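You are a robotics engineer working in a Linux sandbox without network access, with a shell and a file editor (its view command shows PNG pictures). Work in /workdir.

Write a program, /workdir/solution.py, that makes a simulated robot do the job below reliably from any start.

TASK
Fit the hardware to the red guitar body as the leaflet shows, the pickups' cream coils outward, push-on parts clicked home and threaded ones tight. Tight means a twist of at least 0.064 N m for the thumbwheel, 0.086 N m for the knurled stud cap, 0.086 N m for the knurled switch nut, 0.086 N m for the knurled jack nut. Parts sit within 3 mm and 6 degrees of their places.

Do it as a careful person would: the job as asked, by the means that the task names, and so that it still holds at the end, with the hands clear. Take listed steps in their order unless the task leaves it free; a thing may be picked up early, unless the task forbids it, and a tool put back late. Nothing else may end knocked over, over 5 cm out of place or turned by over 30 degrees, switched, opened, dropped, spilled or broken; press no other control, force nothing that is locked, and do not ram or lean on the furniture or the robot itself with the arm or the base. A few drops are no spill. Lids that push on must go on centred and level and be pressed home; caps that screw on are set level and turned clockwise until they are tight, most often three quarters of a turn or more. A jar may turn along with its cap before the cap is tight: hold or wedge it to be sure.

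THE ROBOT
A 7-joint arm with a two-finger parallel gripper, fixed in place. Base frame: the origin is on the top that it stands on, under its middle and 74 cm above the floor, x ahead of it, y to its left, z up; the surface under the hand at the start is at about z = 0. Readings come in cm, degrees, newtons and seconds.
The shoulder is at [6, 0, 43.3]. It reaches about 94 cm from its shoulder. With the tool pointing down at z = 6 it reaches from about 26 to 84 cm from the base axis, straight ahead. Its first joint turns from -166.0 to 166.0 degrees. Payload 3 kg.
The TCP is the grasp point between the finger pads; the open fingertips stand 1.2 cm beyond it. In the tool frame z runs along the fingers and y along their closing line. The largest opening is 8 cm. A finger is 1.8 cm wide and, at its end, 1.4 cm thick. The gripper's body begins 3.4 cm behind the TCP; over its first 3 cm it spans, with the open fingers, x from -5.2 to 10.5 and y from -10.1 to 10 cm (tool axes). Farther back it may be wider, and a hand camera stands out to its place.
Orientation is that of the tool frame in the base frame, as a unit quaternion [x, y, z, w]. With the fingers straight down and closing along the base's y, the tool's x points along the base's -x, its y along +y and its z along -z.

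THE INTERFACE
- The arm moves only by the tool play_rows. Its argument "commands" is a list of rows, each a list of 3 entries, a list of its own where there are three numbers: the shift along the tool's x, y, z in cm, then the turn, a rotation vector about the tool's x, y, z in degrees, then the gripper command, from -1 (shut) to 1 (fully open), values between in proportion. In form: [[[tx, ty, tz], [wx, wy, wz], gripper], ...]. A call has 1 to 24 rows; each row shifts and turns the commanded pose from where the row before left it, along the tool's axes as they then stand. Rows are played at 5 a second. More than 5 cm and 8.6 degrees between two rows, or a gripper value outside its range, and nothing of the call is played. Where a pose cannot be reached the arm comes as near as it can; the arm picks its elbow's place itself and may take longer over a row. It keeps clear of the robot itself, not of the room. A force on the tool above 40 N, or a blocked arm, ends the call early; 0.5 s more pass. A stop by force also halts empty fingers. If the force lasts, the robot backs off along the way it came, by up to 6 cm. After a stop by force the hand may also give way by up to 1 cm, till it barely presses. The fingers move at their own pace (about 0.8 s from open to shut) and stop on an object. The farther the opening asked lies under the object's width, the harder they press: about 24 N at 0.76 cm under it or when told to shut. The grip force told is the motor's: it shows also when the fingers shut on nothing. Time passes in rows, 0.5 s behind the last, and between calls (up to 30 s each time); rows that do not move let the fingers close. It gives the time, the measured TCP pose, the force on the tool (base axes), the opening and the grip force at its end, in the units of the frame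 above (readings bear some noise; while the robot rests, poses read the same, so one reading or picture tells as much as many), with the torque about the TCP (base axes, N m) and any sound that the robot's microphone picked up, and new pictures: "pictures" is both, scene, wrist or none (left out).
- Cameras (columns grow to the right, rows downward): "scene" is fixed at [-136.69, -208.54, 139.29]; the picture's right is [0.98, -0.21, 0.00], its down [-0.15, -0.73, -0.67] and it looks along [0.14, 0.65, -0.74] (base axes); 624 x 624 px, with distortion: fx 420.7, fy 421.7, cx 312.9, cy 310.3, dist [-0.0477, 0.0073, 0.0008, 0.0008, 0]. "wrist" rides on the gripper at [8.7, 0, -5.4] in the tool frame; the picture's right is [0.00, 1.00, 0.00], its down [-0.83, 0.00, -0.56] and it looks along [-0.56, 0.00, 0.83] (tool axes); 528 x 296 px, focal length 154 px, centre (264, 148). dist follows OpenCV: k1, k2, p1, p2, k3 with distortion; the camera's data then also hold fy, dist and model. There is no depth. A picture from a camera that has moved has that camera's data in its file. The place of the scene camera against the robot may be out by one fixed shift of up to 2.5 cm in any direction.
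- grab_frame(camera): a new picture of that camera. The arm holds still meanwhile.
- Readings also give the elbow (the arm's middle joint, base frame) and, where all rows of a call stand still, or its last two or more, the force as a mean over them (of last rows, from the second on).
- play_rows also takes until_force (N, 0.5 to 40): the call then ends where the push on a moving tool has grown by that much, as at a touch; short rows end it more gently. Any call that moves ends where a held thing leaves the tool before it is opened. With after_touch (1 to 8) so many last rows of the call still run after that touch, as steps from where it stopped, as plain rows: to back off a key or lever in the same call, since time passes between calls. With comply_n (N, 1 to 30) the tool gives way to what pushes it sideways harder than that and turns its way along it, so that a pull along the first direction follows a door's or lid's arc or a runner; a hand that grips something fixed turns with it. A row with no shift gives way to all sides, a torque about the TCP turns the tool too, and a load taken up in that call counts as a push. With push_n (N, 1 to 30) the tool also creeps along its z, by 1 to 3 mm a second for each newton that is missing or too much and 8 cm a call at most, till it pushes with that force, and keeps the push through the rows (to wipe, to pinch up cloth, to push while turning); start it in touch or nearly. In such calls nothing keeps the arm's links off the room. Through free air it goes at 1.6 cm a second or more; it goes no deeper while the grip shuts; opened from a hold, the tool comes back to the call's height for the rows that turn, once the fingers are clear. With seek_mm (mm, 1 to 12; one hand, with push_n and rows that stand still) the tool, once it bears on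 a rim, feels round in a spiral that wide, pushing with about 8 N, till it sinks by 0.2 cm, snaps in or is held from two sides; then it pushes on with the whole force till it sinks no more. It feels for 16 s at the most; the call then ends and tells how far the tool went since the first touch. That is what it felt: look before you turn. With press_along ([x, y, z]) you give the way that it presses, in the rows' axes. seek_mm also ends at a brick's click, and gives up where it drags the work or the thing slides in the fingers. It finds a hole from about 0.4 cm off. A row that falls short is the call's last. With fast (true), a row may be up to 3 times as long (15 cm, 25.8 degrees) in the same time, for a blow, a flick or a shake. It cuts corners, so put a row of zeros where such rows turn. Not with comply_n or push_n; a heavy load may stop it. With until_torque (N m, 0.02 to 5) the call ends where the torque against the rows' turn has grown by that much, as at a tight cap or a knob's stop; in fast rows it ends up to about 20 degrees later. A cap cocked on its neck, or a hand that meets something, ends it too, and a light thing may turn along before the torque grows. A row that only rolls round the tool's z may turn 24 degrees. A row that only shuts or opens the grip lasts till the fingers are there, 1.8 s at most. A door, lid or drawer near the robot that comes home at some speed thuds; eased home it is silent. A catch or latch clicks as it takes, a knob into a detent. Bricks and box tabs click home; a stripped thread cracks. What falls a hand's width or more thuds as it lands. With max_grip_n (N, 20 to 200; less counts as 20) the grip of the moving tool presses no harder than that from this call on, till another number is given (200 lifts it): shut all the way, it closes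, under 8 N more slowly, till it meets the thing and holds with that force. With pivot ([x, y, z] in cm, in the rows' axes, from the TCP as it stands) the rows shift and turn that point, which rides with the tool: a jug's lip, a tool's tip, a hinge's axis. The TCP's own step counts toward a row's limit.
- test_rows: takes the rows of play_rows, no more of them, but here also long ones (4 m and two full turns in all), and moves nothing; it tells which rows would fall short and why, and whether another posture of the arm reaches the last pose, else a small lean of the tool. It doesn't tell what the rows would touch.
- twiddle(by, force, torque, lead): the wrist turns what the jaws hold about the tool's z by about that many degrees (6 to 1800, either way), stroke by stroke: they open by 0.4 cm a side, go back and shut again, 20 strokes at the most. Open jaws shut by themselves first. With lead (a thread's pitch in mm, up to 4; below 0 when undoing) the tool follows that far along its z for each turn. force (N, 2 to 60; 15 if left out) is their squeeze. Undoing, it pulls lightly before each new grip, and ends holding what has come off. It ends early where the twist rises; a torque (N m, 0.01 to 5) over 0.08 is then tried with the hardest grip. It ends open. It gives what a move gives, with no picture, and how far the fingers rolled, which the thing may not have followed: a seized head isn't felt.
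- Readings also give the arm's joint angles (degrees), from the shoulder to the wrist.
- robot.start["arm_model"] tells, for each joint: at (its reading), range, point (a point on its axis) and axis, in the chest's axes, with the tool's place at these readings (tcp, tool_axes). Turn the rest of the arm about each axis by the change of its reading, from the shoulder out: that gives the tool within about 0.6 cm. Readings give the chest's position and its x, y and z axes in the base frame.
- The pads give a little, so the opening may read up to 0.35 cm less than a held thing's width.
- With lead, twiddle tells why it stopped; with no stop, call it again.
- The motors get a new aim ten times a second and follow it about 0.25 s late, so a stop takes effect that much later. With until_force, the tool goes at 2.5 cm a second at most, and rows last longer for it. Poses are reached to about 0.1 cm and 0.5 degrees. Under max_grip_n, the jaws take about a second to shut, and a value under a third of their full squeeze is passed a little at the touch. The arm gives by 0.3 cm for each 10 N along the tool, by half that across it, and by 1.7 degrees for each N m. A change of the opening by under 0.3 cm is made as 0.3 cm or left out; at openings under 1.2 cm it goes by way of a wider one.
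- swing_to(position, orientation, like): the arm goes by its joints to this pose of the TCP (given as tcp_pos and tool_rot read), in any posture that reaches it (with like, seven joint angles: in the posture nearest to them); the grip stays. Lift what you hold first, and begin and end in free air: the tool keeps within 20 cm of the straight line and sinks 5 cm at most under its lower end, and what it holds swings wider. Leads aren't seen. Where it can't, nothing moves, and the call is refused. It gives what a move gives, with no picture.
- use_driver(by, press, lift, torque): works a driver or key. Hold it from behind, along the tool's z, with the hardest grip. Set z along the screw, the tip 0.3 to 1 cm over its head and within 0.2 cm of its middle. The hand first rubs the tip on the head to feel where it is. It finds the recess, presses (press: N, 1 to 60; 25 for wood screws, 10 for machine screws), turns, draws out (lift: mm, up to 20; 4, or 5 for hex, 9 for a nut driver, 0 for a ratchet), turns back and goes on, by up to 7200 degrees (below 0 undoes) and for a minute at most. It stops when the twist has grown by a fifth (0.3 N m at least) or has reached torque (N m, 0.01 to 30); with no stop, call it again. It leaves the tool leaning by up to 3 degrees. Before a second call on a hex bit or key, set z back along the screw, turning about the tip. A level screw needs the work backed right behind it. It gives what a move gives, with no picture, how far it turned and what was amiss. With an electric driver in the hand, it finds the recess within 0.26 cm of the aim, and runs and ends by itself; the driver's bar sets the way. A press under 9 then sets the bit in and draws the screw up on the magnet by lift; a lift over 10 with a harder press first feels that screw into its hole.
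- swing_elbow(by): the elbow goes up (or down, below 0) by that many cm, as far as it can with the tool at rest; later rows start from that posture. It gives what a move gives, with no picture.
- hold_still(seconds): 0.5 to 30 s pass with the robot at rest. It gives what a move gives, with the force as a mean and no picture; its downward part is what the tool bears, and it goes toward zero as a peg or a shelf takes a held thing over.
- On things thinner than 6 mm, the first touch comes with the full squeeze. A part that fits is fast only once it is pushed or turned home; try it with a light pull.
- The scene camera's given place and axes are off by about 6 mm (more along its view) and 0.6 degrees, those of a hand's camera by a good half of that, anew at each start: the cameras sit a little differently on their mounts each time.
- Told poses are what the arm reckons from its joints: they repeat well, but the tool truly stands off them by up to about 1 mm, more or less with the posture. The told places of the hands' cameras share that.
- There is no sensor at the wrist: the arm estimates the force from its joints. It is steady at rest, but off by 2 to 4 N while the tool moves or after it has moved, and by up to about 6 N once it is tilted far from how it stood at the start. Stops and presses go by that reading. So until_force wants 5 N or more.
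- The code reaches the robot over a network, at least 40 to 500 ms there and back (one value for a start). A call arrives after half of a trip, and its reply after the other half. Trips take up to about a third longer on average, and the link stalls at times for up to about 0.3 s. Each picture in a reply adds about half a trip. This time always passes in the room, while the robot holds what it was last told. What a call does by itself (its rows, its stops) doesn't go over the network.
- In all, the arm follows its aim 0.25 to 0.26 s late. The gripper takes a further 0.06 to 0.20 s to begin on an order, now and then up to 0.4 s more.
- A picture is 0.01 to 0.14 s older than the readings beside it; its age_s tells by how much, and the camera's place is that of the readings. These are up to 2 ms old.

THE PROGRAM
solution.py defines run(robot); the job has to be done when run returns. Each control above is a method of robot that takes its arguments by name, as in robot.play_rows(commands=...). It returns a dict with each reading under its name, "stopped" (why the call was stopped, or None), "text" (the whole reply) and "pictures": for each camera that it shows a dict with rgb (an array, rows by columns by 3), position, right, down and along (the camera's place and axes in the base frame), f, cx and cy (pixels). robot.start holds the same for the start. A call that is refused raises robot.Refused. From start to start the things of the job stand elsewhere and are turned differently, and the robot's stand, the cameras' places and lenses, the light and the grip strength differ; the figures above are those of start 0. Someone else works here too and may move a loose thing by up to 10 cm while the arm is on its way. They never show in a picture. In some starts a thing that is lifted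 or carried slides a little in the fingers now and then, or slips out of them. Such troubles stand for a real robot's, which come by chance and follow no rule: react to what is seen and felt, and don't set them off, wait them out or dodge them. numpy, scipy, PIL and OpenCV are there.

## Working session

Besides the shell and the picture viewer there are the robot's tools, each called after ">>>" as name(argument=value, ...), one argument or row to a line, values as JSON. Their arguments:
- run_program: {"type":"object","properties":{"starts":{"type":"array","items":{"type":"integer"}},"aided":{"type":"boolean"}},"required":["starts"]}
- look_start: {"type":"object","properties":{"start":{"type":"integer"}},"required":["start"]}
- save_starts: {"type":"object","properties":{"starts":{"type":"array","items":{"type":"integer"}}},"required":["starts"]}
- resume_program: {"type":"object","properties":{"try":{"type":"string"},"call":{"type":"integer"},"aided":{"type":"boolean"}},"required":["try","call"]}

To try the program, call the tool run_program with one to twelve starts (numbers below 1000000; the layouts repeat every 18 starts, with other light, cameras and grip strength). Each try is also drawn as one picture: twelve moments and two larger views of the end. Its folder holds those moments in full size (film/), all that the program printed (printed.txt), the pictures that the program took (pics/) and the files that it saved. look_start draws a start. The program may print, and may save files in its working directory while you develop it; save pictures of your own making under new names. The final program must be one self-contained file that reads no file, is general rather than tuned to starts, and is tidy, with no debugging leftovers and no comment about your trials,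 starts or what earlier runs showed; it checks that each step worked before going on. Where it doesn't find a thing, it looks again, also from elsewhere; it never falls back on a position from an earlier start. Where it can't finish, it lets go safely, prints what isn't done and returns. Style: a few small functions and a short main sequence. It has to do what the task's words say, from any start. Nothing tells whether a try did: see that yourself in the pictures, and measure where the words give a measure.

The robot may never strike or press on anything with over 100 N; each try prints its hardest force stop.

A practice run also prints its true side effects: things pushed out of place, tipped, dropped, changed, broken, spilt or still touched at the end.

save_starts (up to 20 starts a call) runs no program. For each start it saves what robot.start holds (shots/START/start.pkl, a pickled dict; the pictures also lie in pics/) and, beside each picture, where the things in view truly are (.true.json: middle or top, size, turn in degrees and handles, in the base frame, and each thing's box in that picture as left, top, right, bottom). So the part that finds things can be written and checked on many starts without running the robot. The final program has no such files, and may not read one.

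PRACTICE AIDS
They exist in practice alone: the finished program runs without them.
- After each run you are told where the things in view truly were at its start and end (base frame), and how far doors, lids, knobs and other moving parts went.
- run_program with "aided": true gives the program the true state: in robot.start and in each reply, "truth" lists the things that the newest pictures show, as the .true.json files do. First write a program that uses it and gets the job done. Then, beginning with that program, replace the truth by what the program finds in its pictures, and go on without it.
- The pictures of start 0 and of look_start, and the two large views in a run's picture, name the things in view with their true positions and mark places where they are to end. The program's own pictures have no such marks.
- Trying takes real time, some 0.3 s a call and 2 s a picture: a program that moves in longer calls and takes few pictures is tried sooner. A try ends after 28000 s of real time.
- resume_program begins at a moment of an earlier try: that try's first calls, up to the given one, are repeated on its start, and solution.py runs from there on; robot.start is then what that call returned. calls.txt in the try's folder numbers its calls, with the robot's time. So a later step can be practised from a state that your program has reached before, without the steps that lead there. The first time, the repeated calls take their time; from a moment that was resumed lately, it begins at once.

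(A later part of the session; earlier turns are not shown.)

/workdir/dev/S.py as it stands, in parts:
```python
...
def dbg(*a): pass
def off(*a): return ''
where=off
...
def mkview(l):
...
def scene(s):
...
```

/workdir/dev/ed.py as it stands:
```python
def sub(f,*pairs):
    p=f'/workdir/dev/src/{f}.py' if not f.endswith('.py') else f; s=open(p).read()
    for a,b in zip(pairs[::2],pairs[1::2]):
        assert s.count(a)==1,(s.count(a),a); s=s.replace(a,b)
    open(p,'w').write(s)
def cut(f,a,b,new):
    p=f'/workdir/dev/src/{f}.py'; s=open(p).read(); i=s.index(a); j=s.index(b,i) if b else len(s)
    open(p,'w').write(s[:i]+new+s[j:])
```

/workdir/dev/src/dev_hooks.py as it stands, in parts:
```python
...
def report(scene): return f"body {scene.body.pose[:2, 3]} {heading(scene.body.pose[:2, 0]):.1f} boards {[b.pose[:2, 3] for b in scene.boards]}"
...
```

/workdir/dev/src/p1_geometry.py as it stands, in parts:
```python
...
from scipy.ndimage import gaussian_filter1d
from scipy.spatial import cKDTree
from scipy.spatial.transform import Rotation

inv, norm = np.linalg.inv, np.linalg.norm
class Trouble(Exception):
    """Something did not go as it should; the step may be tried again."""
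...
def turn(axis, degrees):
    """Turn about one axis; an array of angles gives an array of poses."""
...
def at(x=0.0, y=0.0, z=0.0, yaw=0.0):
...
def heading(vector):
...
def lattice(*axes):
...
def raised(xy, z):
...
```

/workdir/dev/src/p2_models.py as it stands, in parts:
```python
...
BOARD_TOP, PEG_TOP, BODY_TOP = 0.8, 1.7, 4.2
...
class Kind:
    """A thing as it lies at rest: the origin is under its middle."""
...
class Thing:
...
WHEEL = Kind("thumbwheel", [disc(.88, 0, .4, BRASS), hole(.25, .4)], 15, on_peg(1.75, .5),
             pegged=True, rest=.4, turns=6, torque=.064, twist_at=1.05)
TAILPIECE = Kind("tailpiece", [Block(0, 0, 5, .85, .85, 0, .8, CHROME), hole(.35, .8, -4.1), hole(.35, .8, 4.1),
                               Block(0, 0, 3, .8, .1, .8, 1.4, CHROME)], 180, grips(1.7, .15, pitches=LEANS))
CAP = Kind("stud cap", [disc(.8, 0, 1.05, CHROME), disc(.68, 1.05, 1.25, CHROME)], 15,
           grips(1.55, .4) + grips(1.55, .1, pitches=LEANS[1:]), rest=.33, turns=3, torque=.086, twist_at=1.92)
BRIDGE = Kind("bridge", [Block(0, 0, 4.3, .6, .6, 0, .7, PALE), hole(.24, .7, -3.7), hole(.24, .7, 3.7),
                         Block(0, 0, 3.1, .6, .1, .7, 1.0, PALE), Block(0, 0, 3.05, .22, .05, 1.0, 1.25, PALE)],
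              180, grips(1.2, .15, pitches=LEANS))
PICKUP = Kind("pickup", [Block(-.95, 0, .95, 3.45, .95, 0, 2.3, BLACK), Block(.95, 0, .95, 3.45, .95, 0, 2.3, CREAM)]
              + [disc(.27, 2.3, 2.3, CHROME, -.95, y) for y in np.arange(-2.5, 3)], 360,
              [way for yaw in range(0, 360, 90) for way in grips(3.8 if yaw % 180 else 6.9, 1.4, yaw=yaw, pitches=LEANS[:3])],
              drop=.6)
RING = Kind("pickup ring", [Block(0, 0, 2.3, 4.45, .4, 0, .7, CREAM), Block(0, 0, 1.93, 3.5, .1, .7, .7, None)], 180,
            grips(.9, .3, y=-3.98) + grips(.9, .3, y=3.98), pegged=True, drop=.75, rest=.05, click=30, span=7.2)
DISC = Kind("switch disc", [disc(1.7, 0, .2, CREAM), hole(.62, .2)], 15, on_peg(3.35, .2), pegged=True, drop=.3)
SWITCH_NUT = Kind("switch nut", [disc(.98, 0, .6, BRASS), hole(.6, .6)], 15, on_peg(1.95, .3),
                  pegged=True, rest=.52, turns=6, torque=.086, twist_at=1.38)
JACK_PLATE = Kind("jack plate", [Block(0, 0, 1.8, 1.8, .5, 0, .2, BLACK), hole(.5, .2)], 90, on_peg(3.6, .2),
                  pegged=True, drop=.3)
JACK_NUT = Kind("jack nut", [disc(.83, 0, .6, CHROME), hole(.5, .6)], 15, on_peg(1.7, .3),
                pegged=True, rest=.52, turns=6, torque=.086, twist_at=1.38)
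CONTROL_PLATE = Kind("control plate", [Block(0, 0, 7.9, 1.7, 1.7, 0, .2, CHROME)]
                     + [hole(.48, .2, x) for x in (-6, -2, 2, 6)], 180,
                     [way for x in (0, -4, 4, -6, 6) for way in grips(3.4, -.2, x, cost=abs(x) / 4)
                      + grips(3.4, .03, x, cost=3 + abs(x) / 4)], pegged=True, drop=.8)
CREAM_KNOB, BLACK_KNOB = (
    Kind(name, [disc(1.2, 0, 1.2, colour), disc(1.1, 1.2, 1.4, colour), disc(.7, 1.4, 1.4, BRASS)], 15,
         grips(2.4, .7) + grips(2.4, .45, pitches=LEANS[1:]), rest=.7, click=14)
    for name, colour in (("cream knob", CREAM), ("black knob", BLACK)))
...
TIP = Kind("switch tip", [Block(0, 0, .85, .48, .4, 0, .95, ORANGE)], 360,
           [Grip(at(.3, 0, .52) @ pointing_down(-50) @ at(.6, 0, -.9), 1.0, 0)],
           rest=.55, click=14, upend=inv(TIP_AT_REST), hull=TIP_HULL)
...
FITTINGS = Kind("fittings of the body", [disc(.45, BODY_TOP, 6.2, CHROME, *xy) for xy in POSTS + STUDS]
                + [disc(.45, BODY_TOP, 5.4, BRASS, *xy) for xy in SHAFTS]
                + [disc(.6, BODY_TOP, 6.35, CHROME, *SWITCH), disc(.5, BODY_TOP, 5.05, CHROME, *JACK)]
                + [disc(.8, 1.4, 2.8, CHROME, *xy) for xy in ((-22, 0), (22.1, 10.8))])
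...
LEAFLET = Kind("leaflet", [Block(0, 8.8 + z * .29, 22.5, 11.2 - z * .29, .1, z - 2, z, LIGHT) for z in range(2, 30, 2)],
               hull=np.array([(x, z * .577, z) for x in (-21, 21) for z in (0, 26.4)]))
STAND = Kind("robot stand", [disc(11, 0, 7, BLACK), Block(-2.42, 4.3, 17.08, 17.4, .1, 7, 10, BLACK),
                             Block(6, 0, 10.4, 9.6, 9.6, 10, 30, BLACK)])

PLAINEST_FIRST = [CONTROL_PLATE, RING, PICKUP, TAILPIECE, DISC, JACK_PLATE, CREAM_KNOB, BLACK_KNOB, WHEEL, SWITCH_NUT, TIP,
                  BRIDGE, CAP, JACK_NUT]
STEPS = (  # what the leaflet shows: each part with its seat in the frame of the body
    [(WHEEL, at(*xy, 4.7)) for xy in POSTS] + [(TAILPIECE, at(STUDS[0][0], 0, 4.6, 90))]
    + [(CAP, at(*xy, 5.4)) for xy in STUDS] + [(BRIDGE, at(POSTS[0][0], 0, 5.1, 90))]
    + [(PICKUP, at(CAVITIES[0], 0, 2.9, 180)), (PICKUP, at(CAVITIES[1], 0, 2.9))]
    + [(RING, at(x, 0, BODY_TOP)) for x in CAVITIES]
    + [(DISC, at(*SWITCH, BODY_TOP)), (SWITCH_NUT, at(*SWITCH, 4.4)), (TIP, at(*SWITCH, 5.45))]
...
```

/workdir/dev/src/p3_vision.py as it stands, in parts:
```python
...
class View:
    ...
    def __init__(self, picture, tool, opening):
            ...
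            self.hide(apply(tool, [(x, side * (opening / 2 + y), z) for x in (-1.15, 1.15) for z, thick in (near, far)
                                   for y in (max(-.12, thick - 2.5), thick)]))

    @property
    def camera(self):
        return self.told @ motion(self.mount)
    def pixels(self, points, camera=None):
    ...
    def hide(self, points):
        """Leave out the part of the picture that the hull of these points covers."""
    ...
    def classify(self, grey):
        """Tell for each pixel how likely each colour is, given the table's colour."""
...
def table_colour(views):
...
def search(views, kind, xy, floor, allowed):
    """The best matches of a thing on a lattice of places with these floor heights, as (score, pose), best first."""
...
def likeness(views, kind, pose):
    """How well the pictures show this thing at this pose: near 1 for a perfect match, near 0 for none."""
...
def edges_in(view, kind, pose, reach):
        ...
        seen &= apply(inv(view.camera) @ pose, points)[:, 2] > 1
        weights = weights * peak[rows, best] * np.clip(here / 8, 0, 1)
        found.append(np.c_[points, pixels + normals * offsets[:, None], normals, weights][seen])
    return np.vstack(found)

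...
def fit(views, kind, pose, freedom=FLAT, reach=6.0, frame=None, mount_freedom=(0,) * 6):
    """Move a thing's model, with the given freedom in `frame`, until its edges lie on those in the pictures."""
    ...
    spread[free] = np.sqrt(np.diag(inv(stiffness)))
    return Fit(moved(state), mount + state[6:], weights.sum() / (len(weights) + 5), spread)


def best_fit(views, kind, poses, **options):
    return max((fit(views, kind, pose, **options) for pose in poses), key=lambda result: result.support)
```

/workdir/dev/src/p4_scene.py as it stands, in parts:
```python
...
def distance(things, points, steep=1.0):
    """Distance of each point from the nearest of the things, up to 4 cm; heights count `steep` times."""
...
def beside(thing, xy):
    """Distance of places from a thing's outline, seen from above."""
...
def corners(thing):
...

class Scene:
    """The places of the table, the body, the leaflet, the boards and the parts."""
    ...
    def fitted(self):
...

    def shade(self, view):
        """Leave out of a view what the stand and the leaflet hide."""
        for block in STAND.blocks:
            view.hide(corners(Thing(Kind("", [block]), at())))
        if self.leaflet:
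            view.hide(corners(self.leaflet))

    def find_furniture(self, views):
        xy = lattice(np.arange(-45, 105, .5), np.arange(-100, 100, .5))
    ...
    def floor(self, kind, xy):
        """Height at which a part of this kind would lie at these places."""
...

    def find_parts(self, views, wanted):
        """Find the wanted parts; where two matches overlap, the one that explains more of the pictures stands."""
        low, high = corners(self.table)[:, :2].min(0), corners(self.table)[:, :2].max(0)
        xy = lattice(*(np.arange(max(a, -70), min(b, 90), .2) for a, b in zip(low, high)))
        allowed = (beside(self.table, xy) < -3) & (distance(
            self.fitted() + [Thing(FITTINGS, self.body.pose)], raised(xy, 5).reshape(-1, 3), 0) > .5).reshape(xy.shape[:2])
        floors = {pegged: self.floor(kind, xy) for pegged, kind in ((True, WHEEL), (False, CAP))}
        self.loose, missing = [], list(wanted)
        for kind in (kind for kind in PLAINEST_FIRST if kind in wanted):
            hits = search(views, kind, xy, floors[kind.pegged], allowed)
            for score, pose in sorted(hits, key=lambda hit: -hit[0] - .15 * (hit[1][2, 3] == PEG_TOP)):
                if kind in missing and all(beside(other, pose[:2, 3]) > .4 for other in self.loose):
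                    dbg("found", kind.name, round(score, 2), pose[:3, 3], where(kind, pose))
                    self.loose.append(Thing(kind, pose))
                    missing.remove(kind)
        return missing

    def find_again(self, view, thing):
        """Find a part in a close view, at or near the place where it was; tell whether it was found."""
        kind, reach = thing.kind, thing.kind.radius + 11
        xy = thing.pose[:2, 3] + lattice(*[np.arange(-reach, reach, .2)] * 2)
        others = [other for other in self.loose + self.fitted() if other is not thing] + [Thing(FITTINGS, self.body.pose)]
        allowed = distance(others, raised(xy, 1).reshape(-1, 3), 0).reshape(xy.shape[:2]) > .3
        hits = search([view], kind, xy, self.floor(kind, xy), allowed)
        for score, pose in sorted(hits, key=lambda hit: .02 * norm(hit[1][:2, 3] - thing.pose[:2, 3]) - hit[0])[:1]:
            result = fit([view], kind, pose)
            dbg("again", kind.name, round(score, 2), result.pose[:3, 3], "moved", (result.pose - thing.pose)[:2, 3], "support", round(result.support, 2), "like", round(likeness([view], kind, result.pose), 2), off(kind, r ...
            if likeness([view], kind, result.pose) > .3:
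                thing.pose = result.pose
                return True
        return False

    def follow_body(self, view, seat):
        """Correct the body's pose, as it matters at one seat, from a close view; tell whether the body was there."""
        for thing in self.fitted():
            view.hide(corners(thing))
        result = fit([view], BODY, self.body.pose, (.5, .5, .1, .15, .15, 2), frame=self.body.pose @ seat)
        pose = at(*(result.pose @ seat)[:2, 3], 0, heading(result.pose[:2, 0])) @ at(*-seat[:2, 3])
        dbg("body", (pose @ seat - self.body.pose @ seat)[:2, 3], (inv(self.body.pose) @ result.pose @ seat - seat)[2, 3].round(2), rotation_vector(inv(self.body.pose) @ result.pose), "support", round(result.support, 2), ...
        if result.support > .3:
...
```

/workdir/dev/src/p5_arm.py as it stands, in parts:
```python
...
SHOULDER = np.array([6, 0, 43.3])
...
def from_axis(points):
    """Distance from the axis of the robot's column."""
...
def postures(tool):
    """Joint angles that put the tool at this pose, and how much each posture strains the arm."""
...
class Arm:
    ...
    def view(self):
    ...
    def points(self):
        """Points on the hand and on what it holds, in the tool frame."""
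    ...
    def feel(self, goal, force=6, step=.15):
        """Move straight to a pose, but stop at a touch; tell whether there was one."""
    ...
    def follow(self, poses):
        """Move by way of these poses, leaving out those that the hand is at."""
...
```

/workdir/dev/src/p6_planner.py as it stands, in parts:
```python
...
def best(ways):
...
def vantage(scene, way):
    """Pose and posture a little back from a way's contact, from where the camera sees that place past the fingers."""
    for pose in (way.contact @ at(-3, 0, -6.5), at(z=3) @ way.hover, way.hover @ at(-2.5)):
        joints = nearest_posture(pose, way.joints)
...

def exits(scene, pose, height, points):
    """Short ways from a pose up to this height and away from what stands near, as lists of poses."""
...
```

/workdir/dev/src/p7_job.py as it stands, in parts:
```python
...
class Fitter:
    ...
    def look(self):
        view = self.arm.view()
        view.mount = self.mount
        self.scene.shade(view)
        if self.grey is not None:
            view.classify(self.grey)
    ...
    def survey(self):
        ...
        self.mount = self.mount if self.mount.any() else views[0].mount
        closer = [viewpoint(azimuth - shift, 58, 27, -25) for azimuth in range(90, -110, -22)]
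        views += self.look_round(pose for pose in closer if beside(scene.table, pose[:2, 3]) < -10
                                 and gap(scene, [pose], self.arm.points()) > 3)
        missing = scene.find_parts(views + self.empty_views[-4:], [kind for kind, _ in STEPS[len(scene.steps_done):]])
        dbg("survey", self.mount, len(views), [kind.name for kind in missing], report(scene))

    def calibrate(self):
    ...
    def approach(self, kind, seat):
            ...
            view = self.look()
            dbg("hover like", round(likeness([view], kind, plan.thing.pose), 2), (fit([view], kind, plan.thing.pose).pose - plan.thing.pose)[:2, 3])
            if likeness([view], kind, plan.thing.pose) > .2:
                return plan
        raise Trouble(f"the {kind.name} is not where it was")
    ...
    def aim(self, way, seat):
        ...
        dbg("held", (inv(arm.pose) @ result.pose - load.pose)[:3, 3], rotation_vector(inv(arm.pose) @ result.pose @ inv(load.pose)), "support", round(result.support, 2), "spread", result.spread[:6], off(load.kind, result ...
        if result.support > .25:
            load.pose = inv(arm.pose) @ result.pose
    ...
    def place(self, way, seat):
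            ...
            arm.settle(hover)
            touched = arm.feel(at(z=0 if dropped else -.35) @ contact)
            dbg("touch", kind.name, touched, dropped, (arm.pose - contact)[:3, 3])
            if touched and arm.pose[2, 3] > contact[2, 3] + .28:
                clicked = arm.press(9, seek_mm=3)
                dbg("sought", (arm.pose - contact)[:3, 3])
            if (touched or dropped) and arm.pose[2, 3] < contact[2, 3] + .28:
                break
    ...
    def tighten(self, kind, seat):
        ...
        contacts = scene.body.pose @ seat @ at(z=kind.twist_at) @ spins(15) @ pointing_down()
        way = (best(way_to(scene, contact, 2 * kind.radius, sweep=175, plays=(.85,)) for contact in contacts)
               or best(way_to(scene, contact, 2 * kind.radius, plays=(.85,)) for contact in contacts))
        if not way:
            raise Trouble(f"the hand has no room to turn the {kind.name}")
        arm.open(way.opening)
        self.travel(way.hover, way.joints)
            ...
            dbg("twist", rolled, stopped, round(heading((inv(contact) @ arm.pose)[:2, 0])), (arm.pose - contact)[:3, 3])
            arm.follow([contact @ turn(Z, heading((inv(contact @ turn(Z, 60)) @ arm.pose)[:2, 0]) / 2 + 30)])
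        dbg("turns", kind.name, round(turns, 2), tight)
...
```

```bash
cd /workdir; grep -v "^  \. \|^found" runs/027_start0/dbg.txt | cut -c1-200 | head -64;  grep -h "again stud\|^turns" runs/027_*/dbg.txt | cut -c1-200
```

```text
survey [ 0.04 -0.03  0.05  0.01  0.04 -0.14] 14 [] body [32.   33.23] -94.5 boards [array([50.19, -0.93]), array([42.9 , 66.63])]
calibrate [ 0.02  0.01  0.08 -0.01  0.03 -0.09] [32.06 33.27 -0.  ] [  0.03   0.03 -94.55] 0.71 [0.03 0.01 0.05 0.04 0.03 0.39 0.06 0.03 0.04 0.04 0.22 0.32]
==== step 0 thumbwheel call 57 real 55
again thumbwheel 0.72 [37.08 65.95  1.7 ] moved [0.28 0.05] support 0.29 like 0.77 | off [ 0.08 -0.05] foot 0.00 yaw -0.0 tilt 0
plan thumbwheel 4.7 True [37.08 65.95  2.4 ] [-0.  0. -1.] 2.85
hover like 0.74 [-0.05  0.  ]
held [-0.03 -0.   -0.  ] [ 0.  -0.7  0. ] support 0.37 spread [0.14 0.03 0.09 0.   1.91 0.  ] | off [0.04 0.  ] foot 0.00 yaw -0.0 tilt 1
body [-0.01  0.01] -0.01 [-0.04  0.06 -0.01] support 0.82 spread [0.01 0.02 0.01 0.07 0.07 0.17]
touch thumbwheel True False [-0.03 -0.05  0.09]
pressed False [-0.03 -0.05  0.08]
body [-0.01 -0.01] -0.03 [-0.08  0.11 -0.08] support 0.8 spread [0.01 0.01 0.01 0.06 0.06 0.1 ]
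twist 700.0 False 161 [ 0.03 -0.03 -0.11]
twist 700.0 False 161 [ 0.01 -0.04 -0.26]
twist 700.0 False 161 [-0.04  0.01 -0.04]
twist 53.0 True -3 [ 0.03 -0.05  0.  ]
twist 2.0 True 1 [-0.   -0.02  0.  ]
turns thumbwheel 6.04 True
seated thumbwheel [ 0.03 -0.01  0.02] 0.0 support 0.44 like 0.55 | off [ 0.09 -0.03] foot 0.00 yaw 0.0 tilt 0
==== step 1 thumbwheel call 110 real 300
again thumbwheel 0.72 [36.42 70.91  1.7 ] moved [0.02 0.01] support 0.43 like 0.73 | off [ 0.02 -0.09] foot 0.00 yaw -0.0 tilt 0
plan thumbwheel 5.7 True [36.42 70.91  2.4 ] [-0.  0. -1.] 2.85
hover like 0.74 [ 0.01 -0.01]
held [-0.1  -0.02 -0.01] [-0.    1.06  0.  ] support 0.44 spread [0.14 0.03 0.09 0.   2.22 0.  ] | off [0.01 0.05] foot 0.05 yaw -0.0 tilt 2
body [ 0.01 -0.04] 0.01 [-0.    0.02  0.08] support 0.79 spread [0.01 0.02 0.01 0.08 0.07 0.14]
touch thumbwheel True False [-0.03  0.   -0.07]
pressed False [-0.02  0.   -0.07]
body [-0.03 -0.05] 0.01 [-0.01  0.03  0.05] support 0.74 spread [0.01 0.02 0.01 0.08 0.07 0.12]
twist 700.0 False 160 [ 0.01  0.01 -0.15]
twist 700.0 False 161 [ 0.06 -0.02 -0.04]
twist 700.0 False 161 [ 0.05 -0.05 -0.1 ]
twist 49.0 True 11 [-0.05  0.01 -0.01]
twist 2.0 True 2 [ 0.04 -0.06  0.01]
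turns thumbwheel 6.02 True
seated thumbwheel [ 0.06 -0.03  0.01] 0.0 support 0.34 like 0.55 | off [ 0.09 -0.02] foot 0.00 yaw 0.0 tilt 0
==== step 2 tailpiece call 168 real 494
again tailpiece 0.41 [ 6.06 60.52  0.  ] moved [0.06 0.02] support 0.4 like 0.45 | off [0.06 0.02] foot 0.00 yaw 0.4 tilt 0
plan tailpiece 4.2 True [ 6.06 60.52  1.35] [-0.  0. -1.] 2.8
hover like 0.59 [ 0.04 -0.03]
held [ 0.02 -0.    0.02] [-0.   -0.02 -0.13] support 0.41 spread [0.06 0.03 0.05 0.   0.4  0.41] | off [0.12 0.01] foot 0.00 yaw -0.1 tilt 0
body [-0.02 -0.  ] -0.0 [-0.01  0.09  0.06] support 0.79 spread [0.03 0.01 0.01 0.04 0.07 0.11]
touch tailpiece False False [ 0.01  0.05 -0.12]
held [ 0.01  0.   -0.01] [ 0.   -0.13  0.15] support 0.41 spread [0.06 0.03 0.05 0.   0.42 0.42] | off [ 0.07 -0.06] foot -0.07 yaw -0.4 tilt 0
body [ 0.01 -0.01] -0.0 [-0.01  0.1  -0.04] support 0.8 spread [0.03 0.01 0.01 0.04 0.07 0.11]
touch tailpiece False False [-0.01  0.09 -0.11]
held [-0.02  0.02  0.01] [0.   0.1  0.19] support 0.43 spread [0.06 0.03 0.05 0.   0.41 0.41] | off [0.11 0.02] foot -0.01 yaw -0.0 tilt 0
body [-0.03  0.  ] 0.01 [-0.02  0.1   0.03] support 0.79 spread [0.03 0.01 0.01 0.04 0.07 0.11]
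touch tailpiece False False [ 0.03  0.04 -0.13]
TROUBLE the tailpiece does not go onto its seat
survey [ 0.02  0.01  0.08 -0.01  0.03 -0.09] 14 ['switch nut'] body [31.9  33.18] -94.3 boards [array([42.84, 66.63])]
again tailpiece 0.46 [ 3.97 43.97  0.  ] moved [-0.03  0.27] support 0.37 like 0.5 | off [0.07 0.07] foot 0.00 yaw 0.2 tilt 0
plan tailpiece 4.5 True [ 3.97 43.97  1.35] [-0.  0. -1.] 2.8
hover like 0.59 [ 0.06 -0.04]
held [0.12 0.01 0.04] [-0.   -0.46 -0.03] support 0.35 spread [0.06 0.03 0.05 0.   0.46 0.41] | off [ 0.11 -0.04] foot 0.01 yaw -0.4 tilt 0
body [0.16 0.01] 0.0 [-0.    0.09 -0.2 ] support 0.78 spread [0.03 0.01 0.01 0.04 0.07 0.11]
touch tailpiece True False [0.05 0.01 0.03]
pressed False [0.06 0.04 0.02]
seated tailpiece [0.01 0.06 0.03] 0.1 support 0.44 like 0.43 | off [ 0.05 -0.03] foot 0.00 yaw -0.5 tilt 0
==== step 3 stud cap call 289 real 612
again stud cap 0.14 [14.69 59.65  0.  ] moved [0.09 0.15] support 0.31 like 0.14 | off [-0.01  0.05] foot 0.00 yaw 0.0 tilt 0
TROUBLE the stud cap is not where it was
survey [ 0.02  0.01  0.08 -0.01  0.03 -0.09] 14 ['switch nut'] body [31.93 33.19] -94.3 boards [array([42.9 , 66.66])]
again stud cap 0.19 [14.69 59.69  0.  ] moved [0.09 0.19] support 0.27 like 0.18 | off [-0.01  0.09] foot 0.00 yaw 0.0 tilt 0
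TROUBLE the stud cap is not where it was
survey [ 0.02  0.01  0.08 -0.01  0.03 -0.09] 15 ['switch nut'] body [31.94 33.19] -94.3 boards [array([42.86, 66.64])]
turns thumbwheel 6.04 True
turns thumbwheel 6.02 True
again stud cap 0.14 [14.69 59.65  0.  ] moved [0.09 0.15] support 0.31 like 0.14 | off [-0.01  0.05] foot 0.00 yaw 0.0 tilt 0
again stud cap 0.19 [14.69 59.69  0.  ] moved [0.09 0.19] support 0.27 like 0.18 | off [-0.01  0.09] foot 0.00 yaw 0.0 tilt 0
again stud cap 0.28 [19.79 68.72  0.  ] moved [-3.21 -2.78] support 0.22 like 0.29 | off [-3.31 -2.88] foot 0.00 yaw -0.0 tilt 0
again stud cap 0.2 [14.67 59.65  0.  ] moved [0.07 0.15] support 0.31 like 0.2 | off [-0.03  0.05] foot 0.00 yaw 0.0 tilt 0
turns thumbwheel 6.01 True
turns thumbwheel 6.0 True
again stud cap 0.14 [43.61 37.36  0.  ] moved [-0.04  0.16] support 0.31 like 0.15 | off [-0.09  0.06] foot 0.00 yaw -0.0 tilt 0
again stud cap 0.72 [43.68 37.35  0.  ] moved [-5.77  8.75] support 0.35 like 0.72 | off [-0.02  0.05] foot 0.00 yaw -0.0 tilt 0
turns stud cap 3.09 True
again stud cap 0.16 [49.55 28.75  0.  ] moved [ 0.11 -0.05] support 0.35 like 0.16 | off [0.05 0.05] foot 0.00 yaw 0.0 tilt 0
again stud cap 0.12 [49.54 28.71  0.  ] moved [0.1  0.11] support 0.31 like 0.12 | off [0.04 0.01] foot 0.00 yaw 0.0 tilt 0
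turns thumbwheel 6.01 True
turns thumbwheel 6.14 True
again stud cap 0.67 [20.91 22.18  0.  ] moved [ 0.11 -0.02] support 0.34 like 0.72 | off [ 0.01 -0.02] foot 0.00 yaw -0.0 tilt 0
turns stud cap 3.16 True
again stud cap 0.32 [21.78  5.45  4.2 ] moved [ -0.42 -11.35] support 0.11 like 0.11 | off [ -0.42 -11.45] foot 4.20 yaw -0.0 tilt 0
again stud cap 0.33 [54.96 19.84  0.  ] moved [4.56 1.64] support 0.14 like 0.32 
turns thumbwheel 6.01 True
turns thumbwheel 6.01 True
again stud cap 0.15 [19.46 37.2   0.  ] moved [0.16 0.  ] support 0.33 like 0.17 | off [-0.04 -0.1 ] foot 0.00 yaw 0.0 tilt 0
again stud cap 0.19 [38.71 32.43  0.8 ] moved [-0.19  0.23] support 0.3 like 0.21 | off [19.21 -4.87] foot 0.80 yaw 0.0 tilt 0
again stud cap 0.16 [19.43 37.22  0.  ] moved [-0.07  0.02] support 0.31 like 0.18 | off [-0.07 -0.08] foot 0.00 yaw 0.0 tilt 0
turns thumbwheel 6.01 True
turns thumbwheel 6.01 True
turns thumbwheel 6.01 True
again stud cap 0.12 [ 7.88 57.46  0.  ] moved [1.08 3.06] support 0.13 like 0.18 | off [0.98 2.96] foot 0.00 yaw -0.0 tilt 0
again stud cap 0.22 [50.82  1.58  0.  ] moved [-0.78 10.98] support 0.07 like 0.16 
again stud cap 0.16 [10.28 65.13  0.  ] moved [-3.92 -1.27] support 0.2 like 0.36 | off [-4.02 -1.37] foot 0.00 yaw 0.0 tilt 0
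again stud cap 0.7 [14.3  66.53  0.  ] moved [4.02 1.41] support 0.35 like 0.73 | off [0.   0.03] foot 0.00 yaw 0.0 tilt 0
turns stud cap 2.95 True
again stud cap 0.38 [59.58 47.52  0.  ] moved [-2.02  4.32] support 0.14 like 0.35 
again stud cap 0.33 [57.06 44.12  0.  ] moved [-2.52 -3.4 ] support 0.18 like 0.33 
again stud cap 0.34 [55.64 40.59  0.  ] moved [-1.42 -3.53] support 0.17 like 0.36 
```

```bash
cd /workdir/dev; cat >> S.py <<'EOF'
def crop(l,P,half=30,z=4):
    v=mkview(l);v.mount=l['mount'] if l.get('mount') is not None else np.zeros(6);u=v.pixels(np.array(P,float))
    M=np.float32([[z,0,half*z-u[0]*z],[0,z,half*z-u[1]*z]]);return cv2.warpAffine(l['pic']['rgb'],M,(2*half*z,2*half*z),flags=cv2.INTER_CUBIC)
def runs(pat): return sorted(os.path.basename(d) for d in glob.glob(f'/workdir/runs/{pat}*'))
def load(run): return pickle.load(open((glob.glob(f'/workdir/runs/{run}/log.pkl') or glob.glob(f'/workdir/runs/{run}*/log.pkl'))[0],'rb'))
def states(run): return pickle.load(open(f'/workdir/runs/{run}/states.pkl','rb'))
EOF
python -c "
from S import *
ims=[]
for r in runs('027'):
    for i,l in enumerate(load(r)):
        if l['by'][-1] in('approach','is_seated','aim') and l['step'] in (3,4):
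            ts=[t for t in l['truth'] if t['name']=='knurled stud cap' and norm(t['centre']-l['tcp'])<10]
            if ts: 
                t=min(ts,key=lambda t:norm(t['centre']-l['tcp']));im=crop(l,t['centre'],25,3);cv2.putText(im,r[9:]+':'+str(i),(2,12),0,.45,(255,255,0));ims.append(im)
save('a',grid(ims[:40],10))"
```

```text
(no output)
```

View /workdir/pics/a.png

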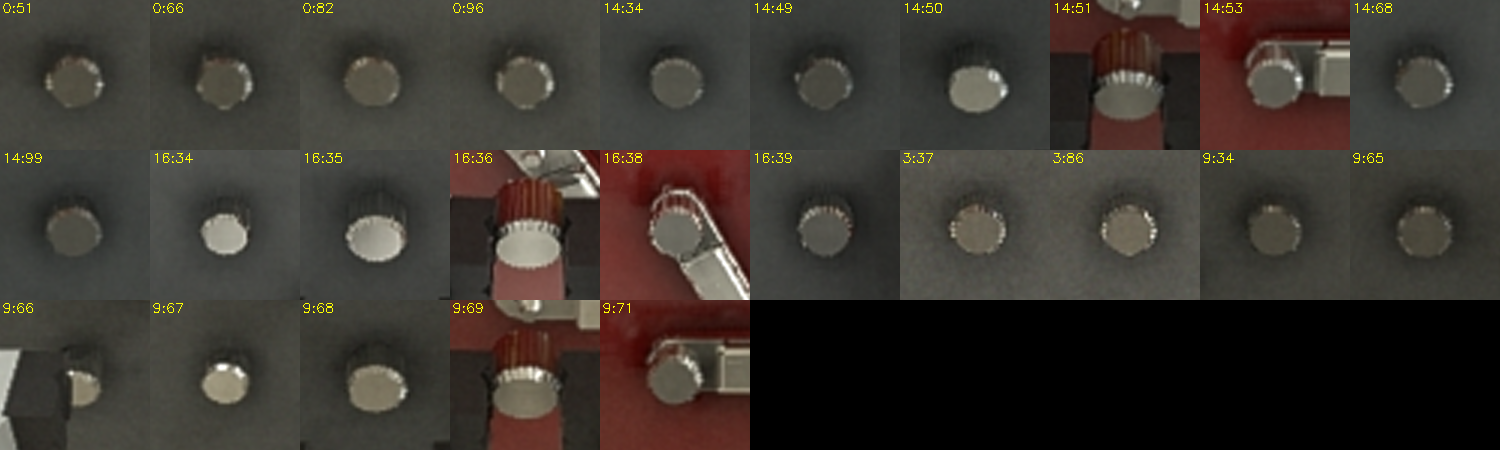

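```bash
cd /workdir; for s in 14 16 9; do grep -h -B4 "^turns stud" runs/027_start$s/dbg.txt >/dev/null; grep -v "^  \. \|^found" runs/027_start$s/dbg.txt | grep -B9 "^turns stud" | cut -c1-130; done; grep -v "^  \. \|^found" runs/027_start16/dbg.txt | grep "^body\|^====\|TROUB\|^survey" | cut -c1-120 | tail -12;  grep  "^found\|^surv" runs/027_start7/dbg.txt | head -21 | tail -9
```

```text
hover like 0.71 [ 0. -0.]
held [ 0.02 -0.    0.  ] [-0.    1.25 -0.  ] support 0.31 spread [0.14 0.05 0.09 0.   2.45 0.  ] | off [-0.05  0.03] foot -0.02 ya
body [-0.02  0.04] -0.01 [ 0.01  0.02 -0.03] support 0.76 spread [0.02 0.03 0.01 0.07 0.08 0.22]
touch stud cap True False [ 0.01 -0.01  0.02]
pressed False [ 0.01 -0.01  0.02]
body [-0.01 -0.03] 0.03 [0.   0.02 0.04] support 0.77 spread [0.02 0.03 0.01 0.07 0.09 0.16]
twist 700.0 False 160 [ 0.03  0.   -0.1 ]
twist 394.0 True 38 [-0.04  0.   -0.11]
twist 1.0 True 12 [-0.02 -0.03 -0.02]
turns stud cap 3.09 True
held [0.02 0.   0.  ] [0.  1.1 0. ] support 0.33 spread [0.14 0.04 0.09 0.   2.56 0.  ] | off [-0.04 -0.05] foot 0.02 yaw 0.0 tilt
body [-0.01 -0.01] -0.03 [-0.07  0.03 -0.04] support 0.76 spread [0.02 0.02 0.01 0.08 0.06 0.13]
touch stud cap True False [ 0.    0.02 -0.1 ]
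pressed False [ 0.    0.02 -0.1 ]
body [-0.08  0.  ] -0.01 [-0.06 -0.01  0.2 ] support 0.78 spread [0.02 0.02 0.01 0.08 0.05 0.1 ]
twist 645.0 False 132 [-0.09  0.16  0.02]
twist 414.0 True -2 [-0.04  0.11 -0.06]
twist 60.0 True 59 [-0.1   0.12  0.04]
twist 8.0 True 14 [ 0.01  0.02 -0.02]
turns stud cap 3.16 True
hover like 0.64 [-0.06 -0.  ]
held [-0.   -0.01 -0.  ] [0.   0.82 0.  ] support 0.37 spread [0.13 0.03 0.09 0.   2.58 0.  ] | off [-0.01  0.  ] foot 0.05 yaw 0.
body [-0.   -0.04] 0.04 [-0.01 -0.06 -0.13] support 0.82 spread [0.02 0.05 0.02 0.08 0.1  0.28]
touch stud cap True False [-0.01  0.01  0.  ]
pressed False [-0.01  0.01  0.  ]
body [-0.03  0.01] 0.03 [ 0.01 -0.01  0.1 ] support 0.73 spread [0.02 0.04 0.02 0.08 0.1  0.23]
twist 700.0 False 160 [-0.03 -0.01 -0.1 ]
twist 342.0 True 156 [ 0.01 -0.02 -0.05]
twist 0.0 True 0 [-0.07  0.01 -0.08]
turns stud cap 2.95 True
==== step 2 tailpiece call 184 real 509
body [-0.28  0.54] 0.0 [-0.05  0.   -0.67] support 0.83 spread [0.03 0.01 0.01 0.04 0.07 0.1 ]
==== step 3 stud cap call 213 real 538
body [-0.01 -0.01] -0.03 [-0.07  0.03 -0.04] support 0.76 spread [0.02 0.02 0.01 0.08 0.06 0.13]
body [-0.08  0.  ] -0.01 [-0.06 -0.01  0.2 ] support 0.78 spread [0.02 0.02 0.01 0.08 0.05 0.1 ]
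==== step 4 stud cap call 270 real 701
TROUBLE the stud cap is not where it was
survey [ 0.2  -0.18 -0.04  0.18 -0.18 -0.23] 14 ['switch nut'] body [30.3  -8.05] -89.7 boards [array([38.91, 24.59])]
TROUBLE the arm was stopped (stopped in row 2: the force on the tool passed its limit at 40 N (the readings are from aft
survey [ 0.2  -0.18 -0.04  0.18 -0.18 -0.23] 17 [] body [30.29 -8.08] -89.8 boards [array([38.94, 24.57])]
TROUBLE the stud cap is out of reach
survey [ 0.2  -0.18 -0.04  0.18 -0.18 -0.23] 14 ['switch nut'] body [30.3  -8.05] -89.7 boards [array([38.91, 24.61])]
found thumbwheel 0.62 [71.54 12.    1.7 ] 
found thumbwheel 0.35 [ 22.54 -38.4    1.7 ] WRONG 70.3
found switch nut 0.11 [  4.14 -15.6    0.  ] WRONG 29.3
found switch tip 0.46 [ 17.94 -21.2    0.  ] 
found bridge 0.36 [63.34 27.4   0.  ] 
found stud cap 0.68 [65.74 19.8   0.  ] 
found stud cap 0.66 [40.14 28.2   0.  ] 
found jack nut 0.31 [66.74 10.    1.7 ] 
survey [-0.11 -0.12  0.01  0.48 -0.14 -0.32] 16 [] body [37.73 -7.45] -134.8 boards [array([ 24.69, -45.4 ]), array([73.84,  6.45])]
```

```bash
cd /workdir; grep "twiddle\|^twist\|^====\|^body\|^turns" runs/027_start16/dbg.txt | head -32 | sed 's/{.*}//' | cut -c1-260 | tail -26
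```

```text
twist 700.0 False 160 [-0.05  0.24 -0.07]
  . 109 t286.9 twiddle   [34.54 -2.64  5.66] F [-0.9, -0.1, -1.7] w 2.78 g 0.0 q [  7  34   0 144 129  -1  84]  fingers rolled: 700.0 / strokes: 5
twist 700.0 False 160 [-0.11  0.34 -0.09]
  . 114 t308.1 twiddle   [34.5  -2.64  5.72] F [-0.4, 1.4, 0.1] w 2.65 g 0.0 q [ 46  38 -29 152 109  18 -54] the twist at the wrist rose to the torque asked for fingers rolled: 42.0 / strokes: 2
twist 42.0 True -12 [-0.15  0.34 -0.03]
  . 119 t323.6 twiddle   [34.72 -2.88  5.77] F [-1.2, -0.7, -0.3] w 2.65 g 0.0 q [ 43  37 -27 151 111  17 -43] the twist at the wrist rose to the torque asked for fingers rolled: 2.0 / strokes: 2
twist 2.0 True 2 [0.07 0.1  0.02]
turns thumbwheel 6.01 True
==== step 1 thumbwheel call 124 real 322
body [-0.13  0.21] -0.01 [-0.03 -0.01  0.5 ] support 0.68 spread [0.07 0.05 0.04 0.13 0.12 0.17]
body [-0.01  0.03] 0.0 [-0.04  0.01  0.03] support 0.74 spread [0.02 0.03 0.01 0.11 0.07 0.1 ]
  . 159 t417.3 twiddle   [27.06 -2.5   5.62] F [-0.3, 0.1, -1.7] w 2.76 g 0.1 q [ 15  32  -7 154 145   8  68]  fingers rolled: 700.0 / strokes: 5
twist 700.0 False 161 [-0.05  0.25 -0.13]
  . 164 t467.0 twiddle   [27.1  -2.36  5.77] F [-1.9, 2.2, -1.2] w 2.65 g 0.0 q [ 16  32  -7 153 147   7  66]  fingers rolled: 700.0 / strokes: 5
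twist 700.0 False 160 [-0.01  0.39  0.02]
  . 169 t516.4 twiddle   [26.68 -2.14  5.67] F [-0.6, 3.4, -0.4] w 2.78 g 0.1 q [ 18  33  -8 154 149   8  66]  fingers rolled: 700.0 / strokes: 5
twist 700.0 False 161 [-0.43  0.61 -0.08]
  . 174 t539.9 twiddle   [26.79 -2.13  5.76] F [-0.1, 0.6, -1.3] w 2.65 g 0.1 q [ 56  38 -30 160 128  23 -13] the twist at the wrist rose to the torque asked for fingers rolled: 89.0 / strokes: 3
twist 89.0 True 42 [-0.32  0.62  0.01]
  . 178 t555.2 twiddle   [27.21 -2.62  5.71] F [-0.6, 0.2, -1.6] w 2.65 g 0.0 q [ 65  43 -37 161 124  30 -45] the twist at the wrist rose to the torque asked for fingers rolled: 2.0 / strokes: 2
twist 2.0 True 3 [ 0.1   0.13 -0.04]
turns thumbwheel 6.14 True
==== step 2 tailpiece call 184 real 509
body [-0.28  0.54] 0.0 [-0.05  0.   -0.67] support 0.83 spread [0.03 0.01 0.01 0.04 0.07 0.1 ]
==== step 3 stud cap call 213 real 538
body [-0.01 -0.01] -0.03 [-0.07  0.03 -0.04] support 0.76 spread [0.02 0.02 0.01 0.08 0.06 0.13]
```

```bash
cd /workdir; for s in 0 3 7 9 14 16; do echo "== $s $(grep -o ' g [0-9][0-9]\.[0-9]' runs/027_start$s/dbg.txt | head -1)"; grep -B1 -A1 "twiddle.*700" runs/027_start$s/dbg.txt | grep -v "^--" | paste - - - | python3 -c "
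import sys,re
for l in sys.stdin:
    q=re.findall(r'q (\[[^]]*\])',l);t=re.search(r'twist (.*)',l)
    if t and 'False' in t[1]: print(re.sub(' +',' ',' '.join(q)),t[1])
" | awk 'NR%2==1'; done
```

```text
== 0  g 24.4
[ 47 38 2 132 -11 9 -54] [ 69 40 -12 129 35 13 71] 700.0 False 161 [ 0.03 -0.03 -0.11]
[ 35 39 11 130 -33 12 -38] [ 64 39 -8 131 27 11 76] 700.0 False 161 [-0.04  0.01 -0.04]
[ 47 36 6 137 -33 7 -44] [ 70 36 -5 137 30 6 66] 700.0 False 161 [ 0.06 -0.02 -0.04]
== 3  g 28.0
[ -10 33 5 148 -118 3 -64] [ -49 41 36 153 -112 24 76] 700.0 False 160 [ 0.02  0.03 -0.1 ]
[ -11 33 5 148 -119 3 -64] [ -45 40 33 152 -110 22 75] 700.0 False 160 [ 0.03  0.01 -0.13]
[ -6 32 8 153 -149 7 -72] [ -47 39 33 160 -127 26 46] 700.0 False 160 [-0.01  0.04 -0.09]
== 7  g 44.9
[ -9 33 0 150 -6 -3 -63] [ 4 34 -1 144 61 0 42] 700.0 False 160 [ 0.04 -0.02 -0.06]
[-11 33 -1 149 -19 -3 -53] [ 1 34 0 145 57 0 45] 700.0 False 160 [-0.    0.06 -0.03]
== 9  g 42.5
[ 39 32 -1 152 -8 -5 -55] [ 47 34 3 147 56 -2 51] 700.0 False 160 [ 0.01 -0.   -0.12]
[ 38 33 -4 151 -25 -4 -42] [ 47 33 2 147 49 -1 57] 700.0 False 161 [-0.01  0.03 -0.08]
[ 18 34 12 147 -98 7 -64] [ 0 39 28 147 -100 17 91] 700.0 False 160 [-0.06 -0.   -0.17]
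[ 42 30 0 148 -7 1 -52] [ 61 32 -7 144 47 5 64] 700.0 False 160 [-0.03 -0.01 -0.1 ]
== 14  g 32.1
[ -7 33 0 148 -7 -1 -61] [ 9 35 -4 143 57 3 47] 700.0 False 161 [ 0.01 -0.04 -0.15]
[ -8 33 -1 147 -19 -1 -51] [ 8 35 -3 143 53 2 50] 700.0 False 160 [ 0.02  0.03 -0.16]
[ 1 34 -12 148 -74 -7 -71] [ 0 32 3 157 10 -9 17] 700.0 False 161 [-0.04  0.03 -0.07]
[ -2 31 0 144 -5 3 -58] [ 23 34 -14 139 50 10 59] 700.0 False 160 [ 0.03  0.   -0.1 ]
== 16  g 43.4
[ 23 33 -10 149 113 6 -54] [ 7 35 0 144 130 -1 83] 700.0 False 161 [ 0.06  0.11 -0.19]
[ 46 38 -29 152 110 19 -44] [ 7 34 0 144 129 -1 84] 700.0 False 160 [-0.11  0.34 -0.09]
[ 67 43 -38 162 125 31 -48] [ 16 32 -7 153 147 7 66] 700.0 False 160 [-0.01  0.39  0.02]
[ -11 30 0 149 -115 0 -60] [ -39 32 23 153 -106 12 54] 645.0 False 132 [-0.09  0.16  0.02]
```

```bash
cd /workdir/dev; python - <<'EOF'
from ed import *
sub('p1_geometry','from scipy.spatial import cKDTree\n','from scipy.optimize import linear_sum_assignment\nfrom scipy.spatial import cKDTree\n')
# support as the share of the model's visible edges that are found
sub('p3_vision','''        weights = weights * peak[rows, best] * np.clip(here / 8, 0, 1)
        found.append(np.c_[points, pixels + normals * offsets[:, None], normals, weights][seen])''',
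'''        strength = weights * peak[rows, best] * np.clip(here / 8, 0, 1)
        found.append(np.c_[points, pixels + normals * offsets[:, None], normals, strength, weights][seen])''',
'weights.sum() / (len(weights) + 5), spread)','weights.sum() / (sum(seen[:, 8].sum() for seen in edges) + 3), spread)')
cut('p4_scene','    def shade(self','    def find_furniture','''    def shade(self, view):
        """Leave out of a view what the leaflet hides."""
        if self.leaflet:
            view.hide(corners(self.leaflet))
        return view

''')
sub('p3_vision','''                                   for y in (max(-.12, thick - 2.5), thick)]))
''','''                                   for y in (max(-.12, thick - 2.5), thick)]))
        for block in STAND.blocks:
            self.hide(Kind("", [block]).points)
''')
cut('p4_scene','    def find_parts','    def follow_body','''    def find_parts(self, views, wanted):
        """Find the wanted parts: the large ones first, then the small ones, sharing their matches out between them."""
        low, high = corners(self.table)[:, :2].min(0), corners(self.table)[:, :2].max(0)
        xy = lattice(*(np.arange(max(a, -70), min(b, 90), .2) for a, b in zip(low, high)))
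        allowed = (beside(self.table, xy) < -3) & self.clear(xy, [self.leaflet] * bool(self.leaflet))
        floors = {pegged: self.floor(kind, xy) for pegged, kind in ((True, WHEEL), (False, CAP))}
        self.loose = []
        for group in SEARCH_ORDER:
            kinds = [kind for kind in wanted if kind in group]
            hits = [(score + .15 * (pose[2, 3] == PEG_TOP), Thing(kind, pose)) for kind in dict.fromkeys(kinds)
                    for score, pose in search(views, kind, xy, floors[kind.pegged], allowed)
                    if all(beside(other, pose[:2, 3]) > .4 for other in self.loose)]
            self.loose += share_out(kinds, hits)
        dbg(*[f"\\nfound {t.kind.name} {t.pose[:3, 3]} {likeness(views, t.kind, t.pose):.2f} {where(t.kind, t.pose)}" for t in self.loose])

    def clear(self, xy, things):
        """Which places are clear of these things and of what stands on the body."""
        things = things + self.fitted() + [Thing(FITTINGS, self.body.pose)]
        return np.all([beside(thing, xy) > .4 for thing in things if thing.kind is LEAFLET] + [
            distance([thing for thing in things if thing.kind is not LEAFLET], raised(xy, 1).reshape(-1, 3), 0).reshape(xy.shape[:2]) > .4], 0)

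    def find_again(self, view, thing):
        """Find a part in a close view, at or near the place where it was; tell whether it was found."""
        kind, reach = thing.kind, thing.kind.radius + 11
        xy = thing.pose[:2, 3] + lattice(*[np.arange(-reach, reach, .2)] * 2)
        hits = search([view], kind, xy, self.floor(kind, xy), self.clear(xy, [other for other in self.loose if other is not thing]))
        merits = []
        for pose in [pose for _, pose in hits[:3]] + [thing.pose]:
            result = fit([view], kind, pose)
            stayed = norm(result.pose[:2, 3] - thing.pose[:2, 3]) < 1
            merits.append((result.support + likeness([view], kind, result.pose) + .3 * stayed, result.pose))
            dbg("  cand", kind.name, result.pose[:3, 3], "moved", (result.pose - thing.pose)[:2, 3], "support", round(result.support, 2), "like", round(likeness([view], kind, result.pose), 2), off(kind, result.pose))
        merit, pose = max(merits, key=lambda entry: entry[0])
        dbg("again", kind.name, round(merit, 2), "moved", (pose - thing.pose)[:2, 3], off(kind, pose))
        thing.pose = pose if merit > .8 else thing.pose
        return merit > .8

''')
cut('p4_scene','    def clear(self','    def find_again','''    def clear(self, xy, things):
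        """Which places are clear of these things and of what stands on the body."""
        things = things + self.fitted() + [Thing(FITTINGS, self.body.pose)]
        return distance(things, raised(xy, 1).reshape(-1, 3), 0).reshape(xy.shape[:2]) > .4

''')
sub('p4_scene','class Scene:','''def share_out(kinds, hits):
    """One thing for each of the kinds, each at a place of its own, from (score, thing) matches."""
    places = []
    for score, thing in sorted(hits, key=lambda hit: -hit[0]):
        rivals = next((place for first, place in places if beside(first, thing.pose[:2, 3]) < .4), None)
        if rivals is None:
            places.append((thing, rivals := {}))
        rivals.setdefault(thing.kind, (score, thing))
    scores = np.array([[place.get(kind, [0])[0] for _, place in places] for kind in kinds]).reshape(len(kinds), len(places))
    return [places[j][1][kinds[i]][1] for i, j in zip(*linear_sum_assignment(-scores)) if scores[i, j] > .15]


class Scene:''')
cut('p2_models','PLAINEST_FIRST','STEPS = (','''SEARCH_ORDER = ([CONTROL_PLATE], [RING], [PICKUP], [TAILPIECE, BRIDGE], [DISC], [JACK_PLATE],
                [CREAM_KNOB, BLACK_KNOB, WHEEL, SWITCH_NUT, TIP, CAP, JACK_NUT])
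''')
sub('p6_planner','way.contact @ at(-3, 0, -6.5), at(z=3) @ way.hover, way.hover @ at(-2.5)','way.contact @ at(z=-6.5), at(z=3) @ way.hover')
sub('p7_job','''        view.mount = self.mount
        self.scene.shade(view)
''','''        view.mount = self.mount
''','''        views += self.look_round(pose for pose in closer if beside(scene.table, pose[:2, 3]) < -10
                                 and gap(scene, [pose], self.arm.points()) > 3)
        missing = scene.find_parts(views + self.empty_views[-4:], [kind for kind, _ in STEPS[len(scene.steps_done):]])
        dbg("survey", self.mount, len(views), [kind.name for kind in missing], report(scene))
''','''        closer = self.look_round(close_viewpoints(scene, shift))
        views += [scene.shade(view) for view in closer + self.empty_views[-4:]]
        scene.find_parts(views, [kind for kind, _ in STEPS[len(scene.steps_done):]])
        dbg("survey", self.mount, len(views), len(scene.loose), report(scene))
''','''        closer = [viewpoint(azimuth - shift, 58, 27, -25) for azimuth in range(90, -110, -22)]
''','','''            if likeness([view], kind, plan.thing.pose) > .2:
''','''            if shows(view, plan.thing):
''','''dbg("hover like", round(likeness([view], kind, plan.thing.pose), 2), (fit([view], kind, plan.thing.pose).pose - plan.thing.pose)[:2, 3])''',
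'''dbg("hover like", round(likeness([view], kind, plan.thing.pose), 2), "support", round((r := fit([view], kind, plan.thing.pose)).support, 2), (r.pose - plan.thing.pose)[:2, 3])''',
'if result.support > .25:','if result.support > .35:',
'''            touched = arm.feel(at(z=0 if dropped else -.35) @ contact)
''','''            touched = arm.feel(at(z=0 if dropped else -.5) @ contact)
''','if touched and arm.pose[2, 3] > contact[2, 3] + .28:','if arm.pose[2, 3] > contact[2, 3] + .28:',
'if (touched or dropped) and arm.pose[2, 3] < contact[2, 3] + .28:','if -.35 < arm.pose[2, 3] - contact[2, 3] < .28:',
'''        way = (best(way_to(scene, contact, 2 * kind.radius, sweep=175, plays=(.85,)) for contact in contacts)
               or best(way_to(scene, contact, 2 * kind.radius, plays=(.85,)) for contact in contacts))
        if not way:
            raise Trouble(f"the hand has no room to turn the {kind.name}")
''','''        ways = [way._replace(cost=way.cost + abs(way.joints[4]) / 50 - sweep / 10) for contact, sweep in product(contacts, (175, 0))
                if (way := way_to(scene, contact, 2 * kind.radius, sweep=sweep, plays=(.85,)))]
        if not (way := best(ways)):
            raise Trouble(f"the hand has no room to turn the {kind.name}")
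''','''            arm.follow([contact @ turn(Z, heading(''','''            if norm((arm.pose - contact)[:2, 3]) > .1:  # the body has been dragged a little
                self.find_body(self.look(), seat)
                contact = at(*(scene.body.pose @ seat - contact)[:2, 3]) @ contact
            arm.follow([contact @ turn(Z, heading(''')
sub('p3_vision','def best_fit(','''def shows(view, thing):
    """Whether a view shows a thing just where it is thought to be."""
    result = fit([view], thing.kind, thing.pose, reach=4)
    return result.support + likeness([view], thing.kind, result.pose) > .6 and norm((result.pose - thing.pose)[:2, 3]) < .3


def best_fit(''')
sub('p6_planner','def exits(','''def close_viewpoints(scene, shift):
    """Poses for closer views of the boards and of the far parts of the table, as far as there is room for them."""
    spots = [(azimuth - shift, 58) for azimuth in range(90, -110, -25) if beside(scene.table, viewpoint(azimuth - shift, 58, 0, 0)[:2, 3]) < -10]
    spots += [(heading(board.pose[:2, 3] - SHOULDER[:2]) + shift / 3, min(from_axis(board.pose[:3, 3]), 64)) for board in scene.boards]
    for azimuth, radius in sorted(spots, reverse=True):
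        poses = (viewpoint(azimuth, radius - back, height, -22) for back, height in ((0, 25), (7, 25), (5, 31)))
        yield from [pose for pose in poses if len(postures(pose)[0]) and gap(scene, [pose], PALM) > 3][:1]


def exits(''')
EOF
cat > t8.py <<'EOF'
# re-run the first survey of logged runs offline
from S import *
import sys
for r in runs(sys.argv[1]):
    L=load(r);n=[i for i,l in enumerate(L) if 'calibrate' in l['by']][0];V=[mkview(l) for l in L[:n]];s=int(r.split('start')[1])%18
    g=table_colour(V[:12]);sc=Scene();t0=time.time()
    for v in V: v.classify(g)
    sc.find_furniture(V[:12])
    for v in V[12:]: v.mount=V[0].mount;sc.shade(v)
    sc.find_parts(V,[k for k,_ in STEPS]);T=scene(s)
    print(r,n,round(time.time()-t0),len(sc.loose),len(sc.boards),(sc.leaflet.pose-T.leaflet.pose)[:2,3],[(t.kind.name,t.pose[:2,3].round()) for t in sc.loose if min(norm(t.pose[:2,3]-u.pose[:2,3]) for u in T.loose if u.kind is t.kind)>.8],flush=True)
EOF
timeout 500 python t8.py 027
```

```text
027_start0 14 12 20 2 [-0.02 -0.09] []
027_start14 16 19 20 2 [ 0.13 -0.07] []
027_start16 16 13 20 2 [-0.04 -1.92] []
027_start3 17 14 20 2 [0.03 0.07] []
027_start7 16 20 20 2 [ 0.1 -0.1] []
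027_start9 16 13 20 2 [-0.03  0.03] []
```

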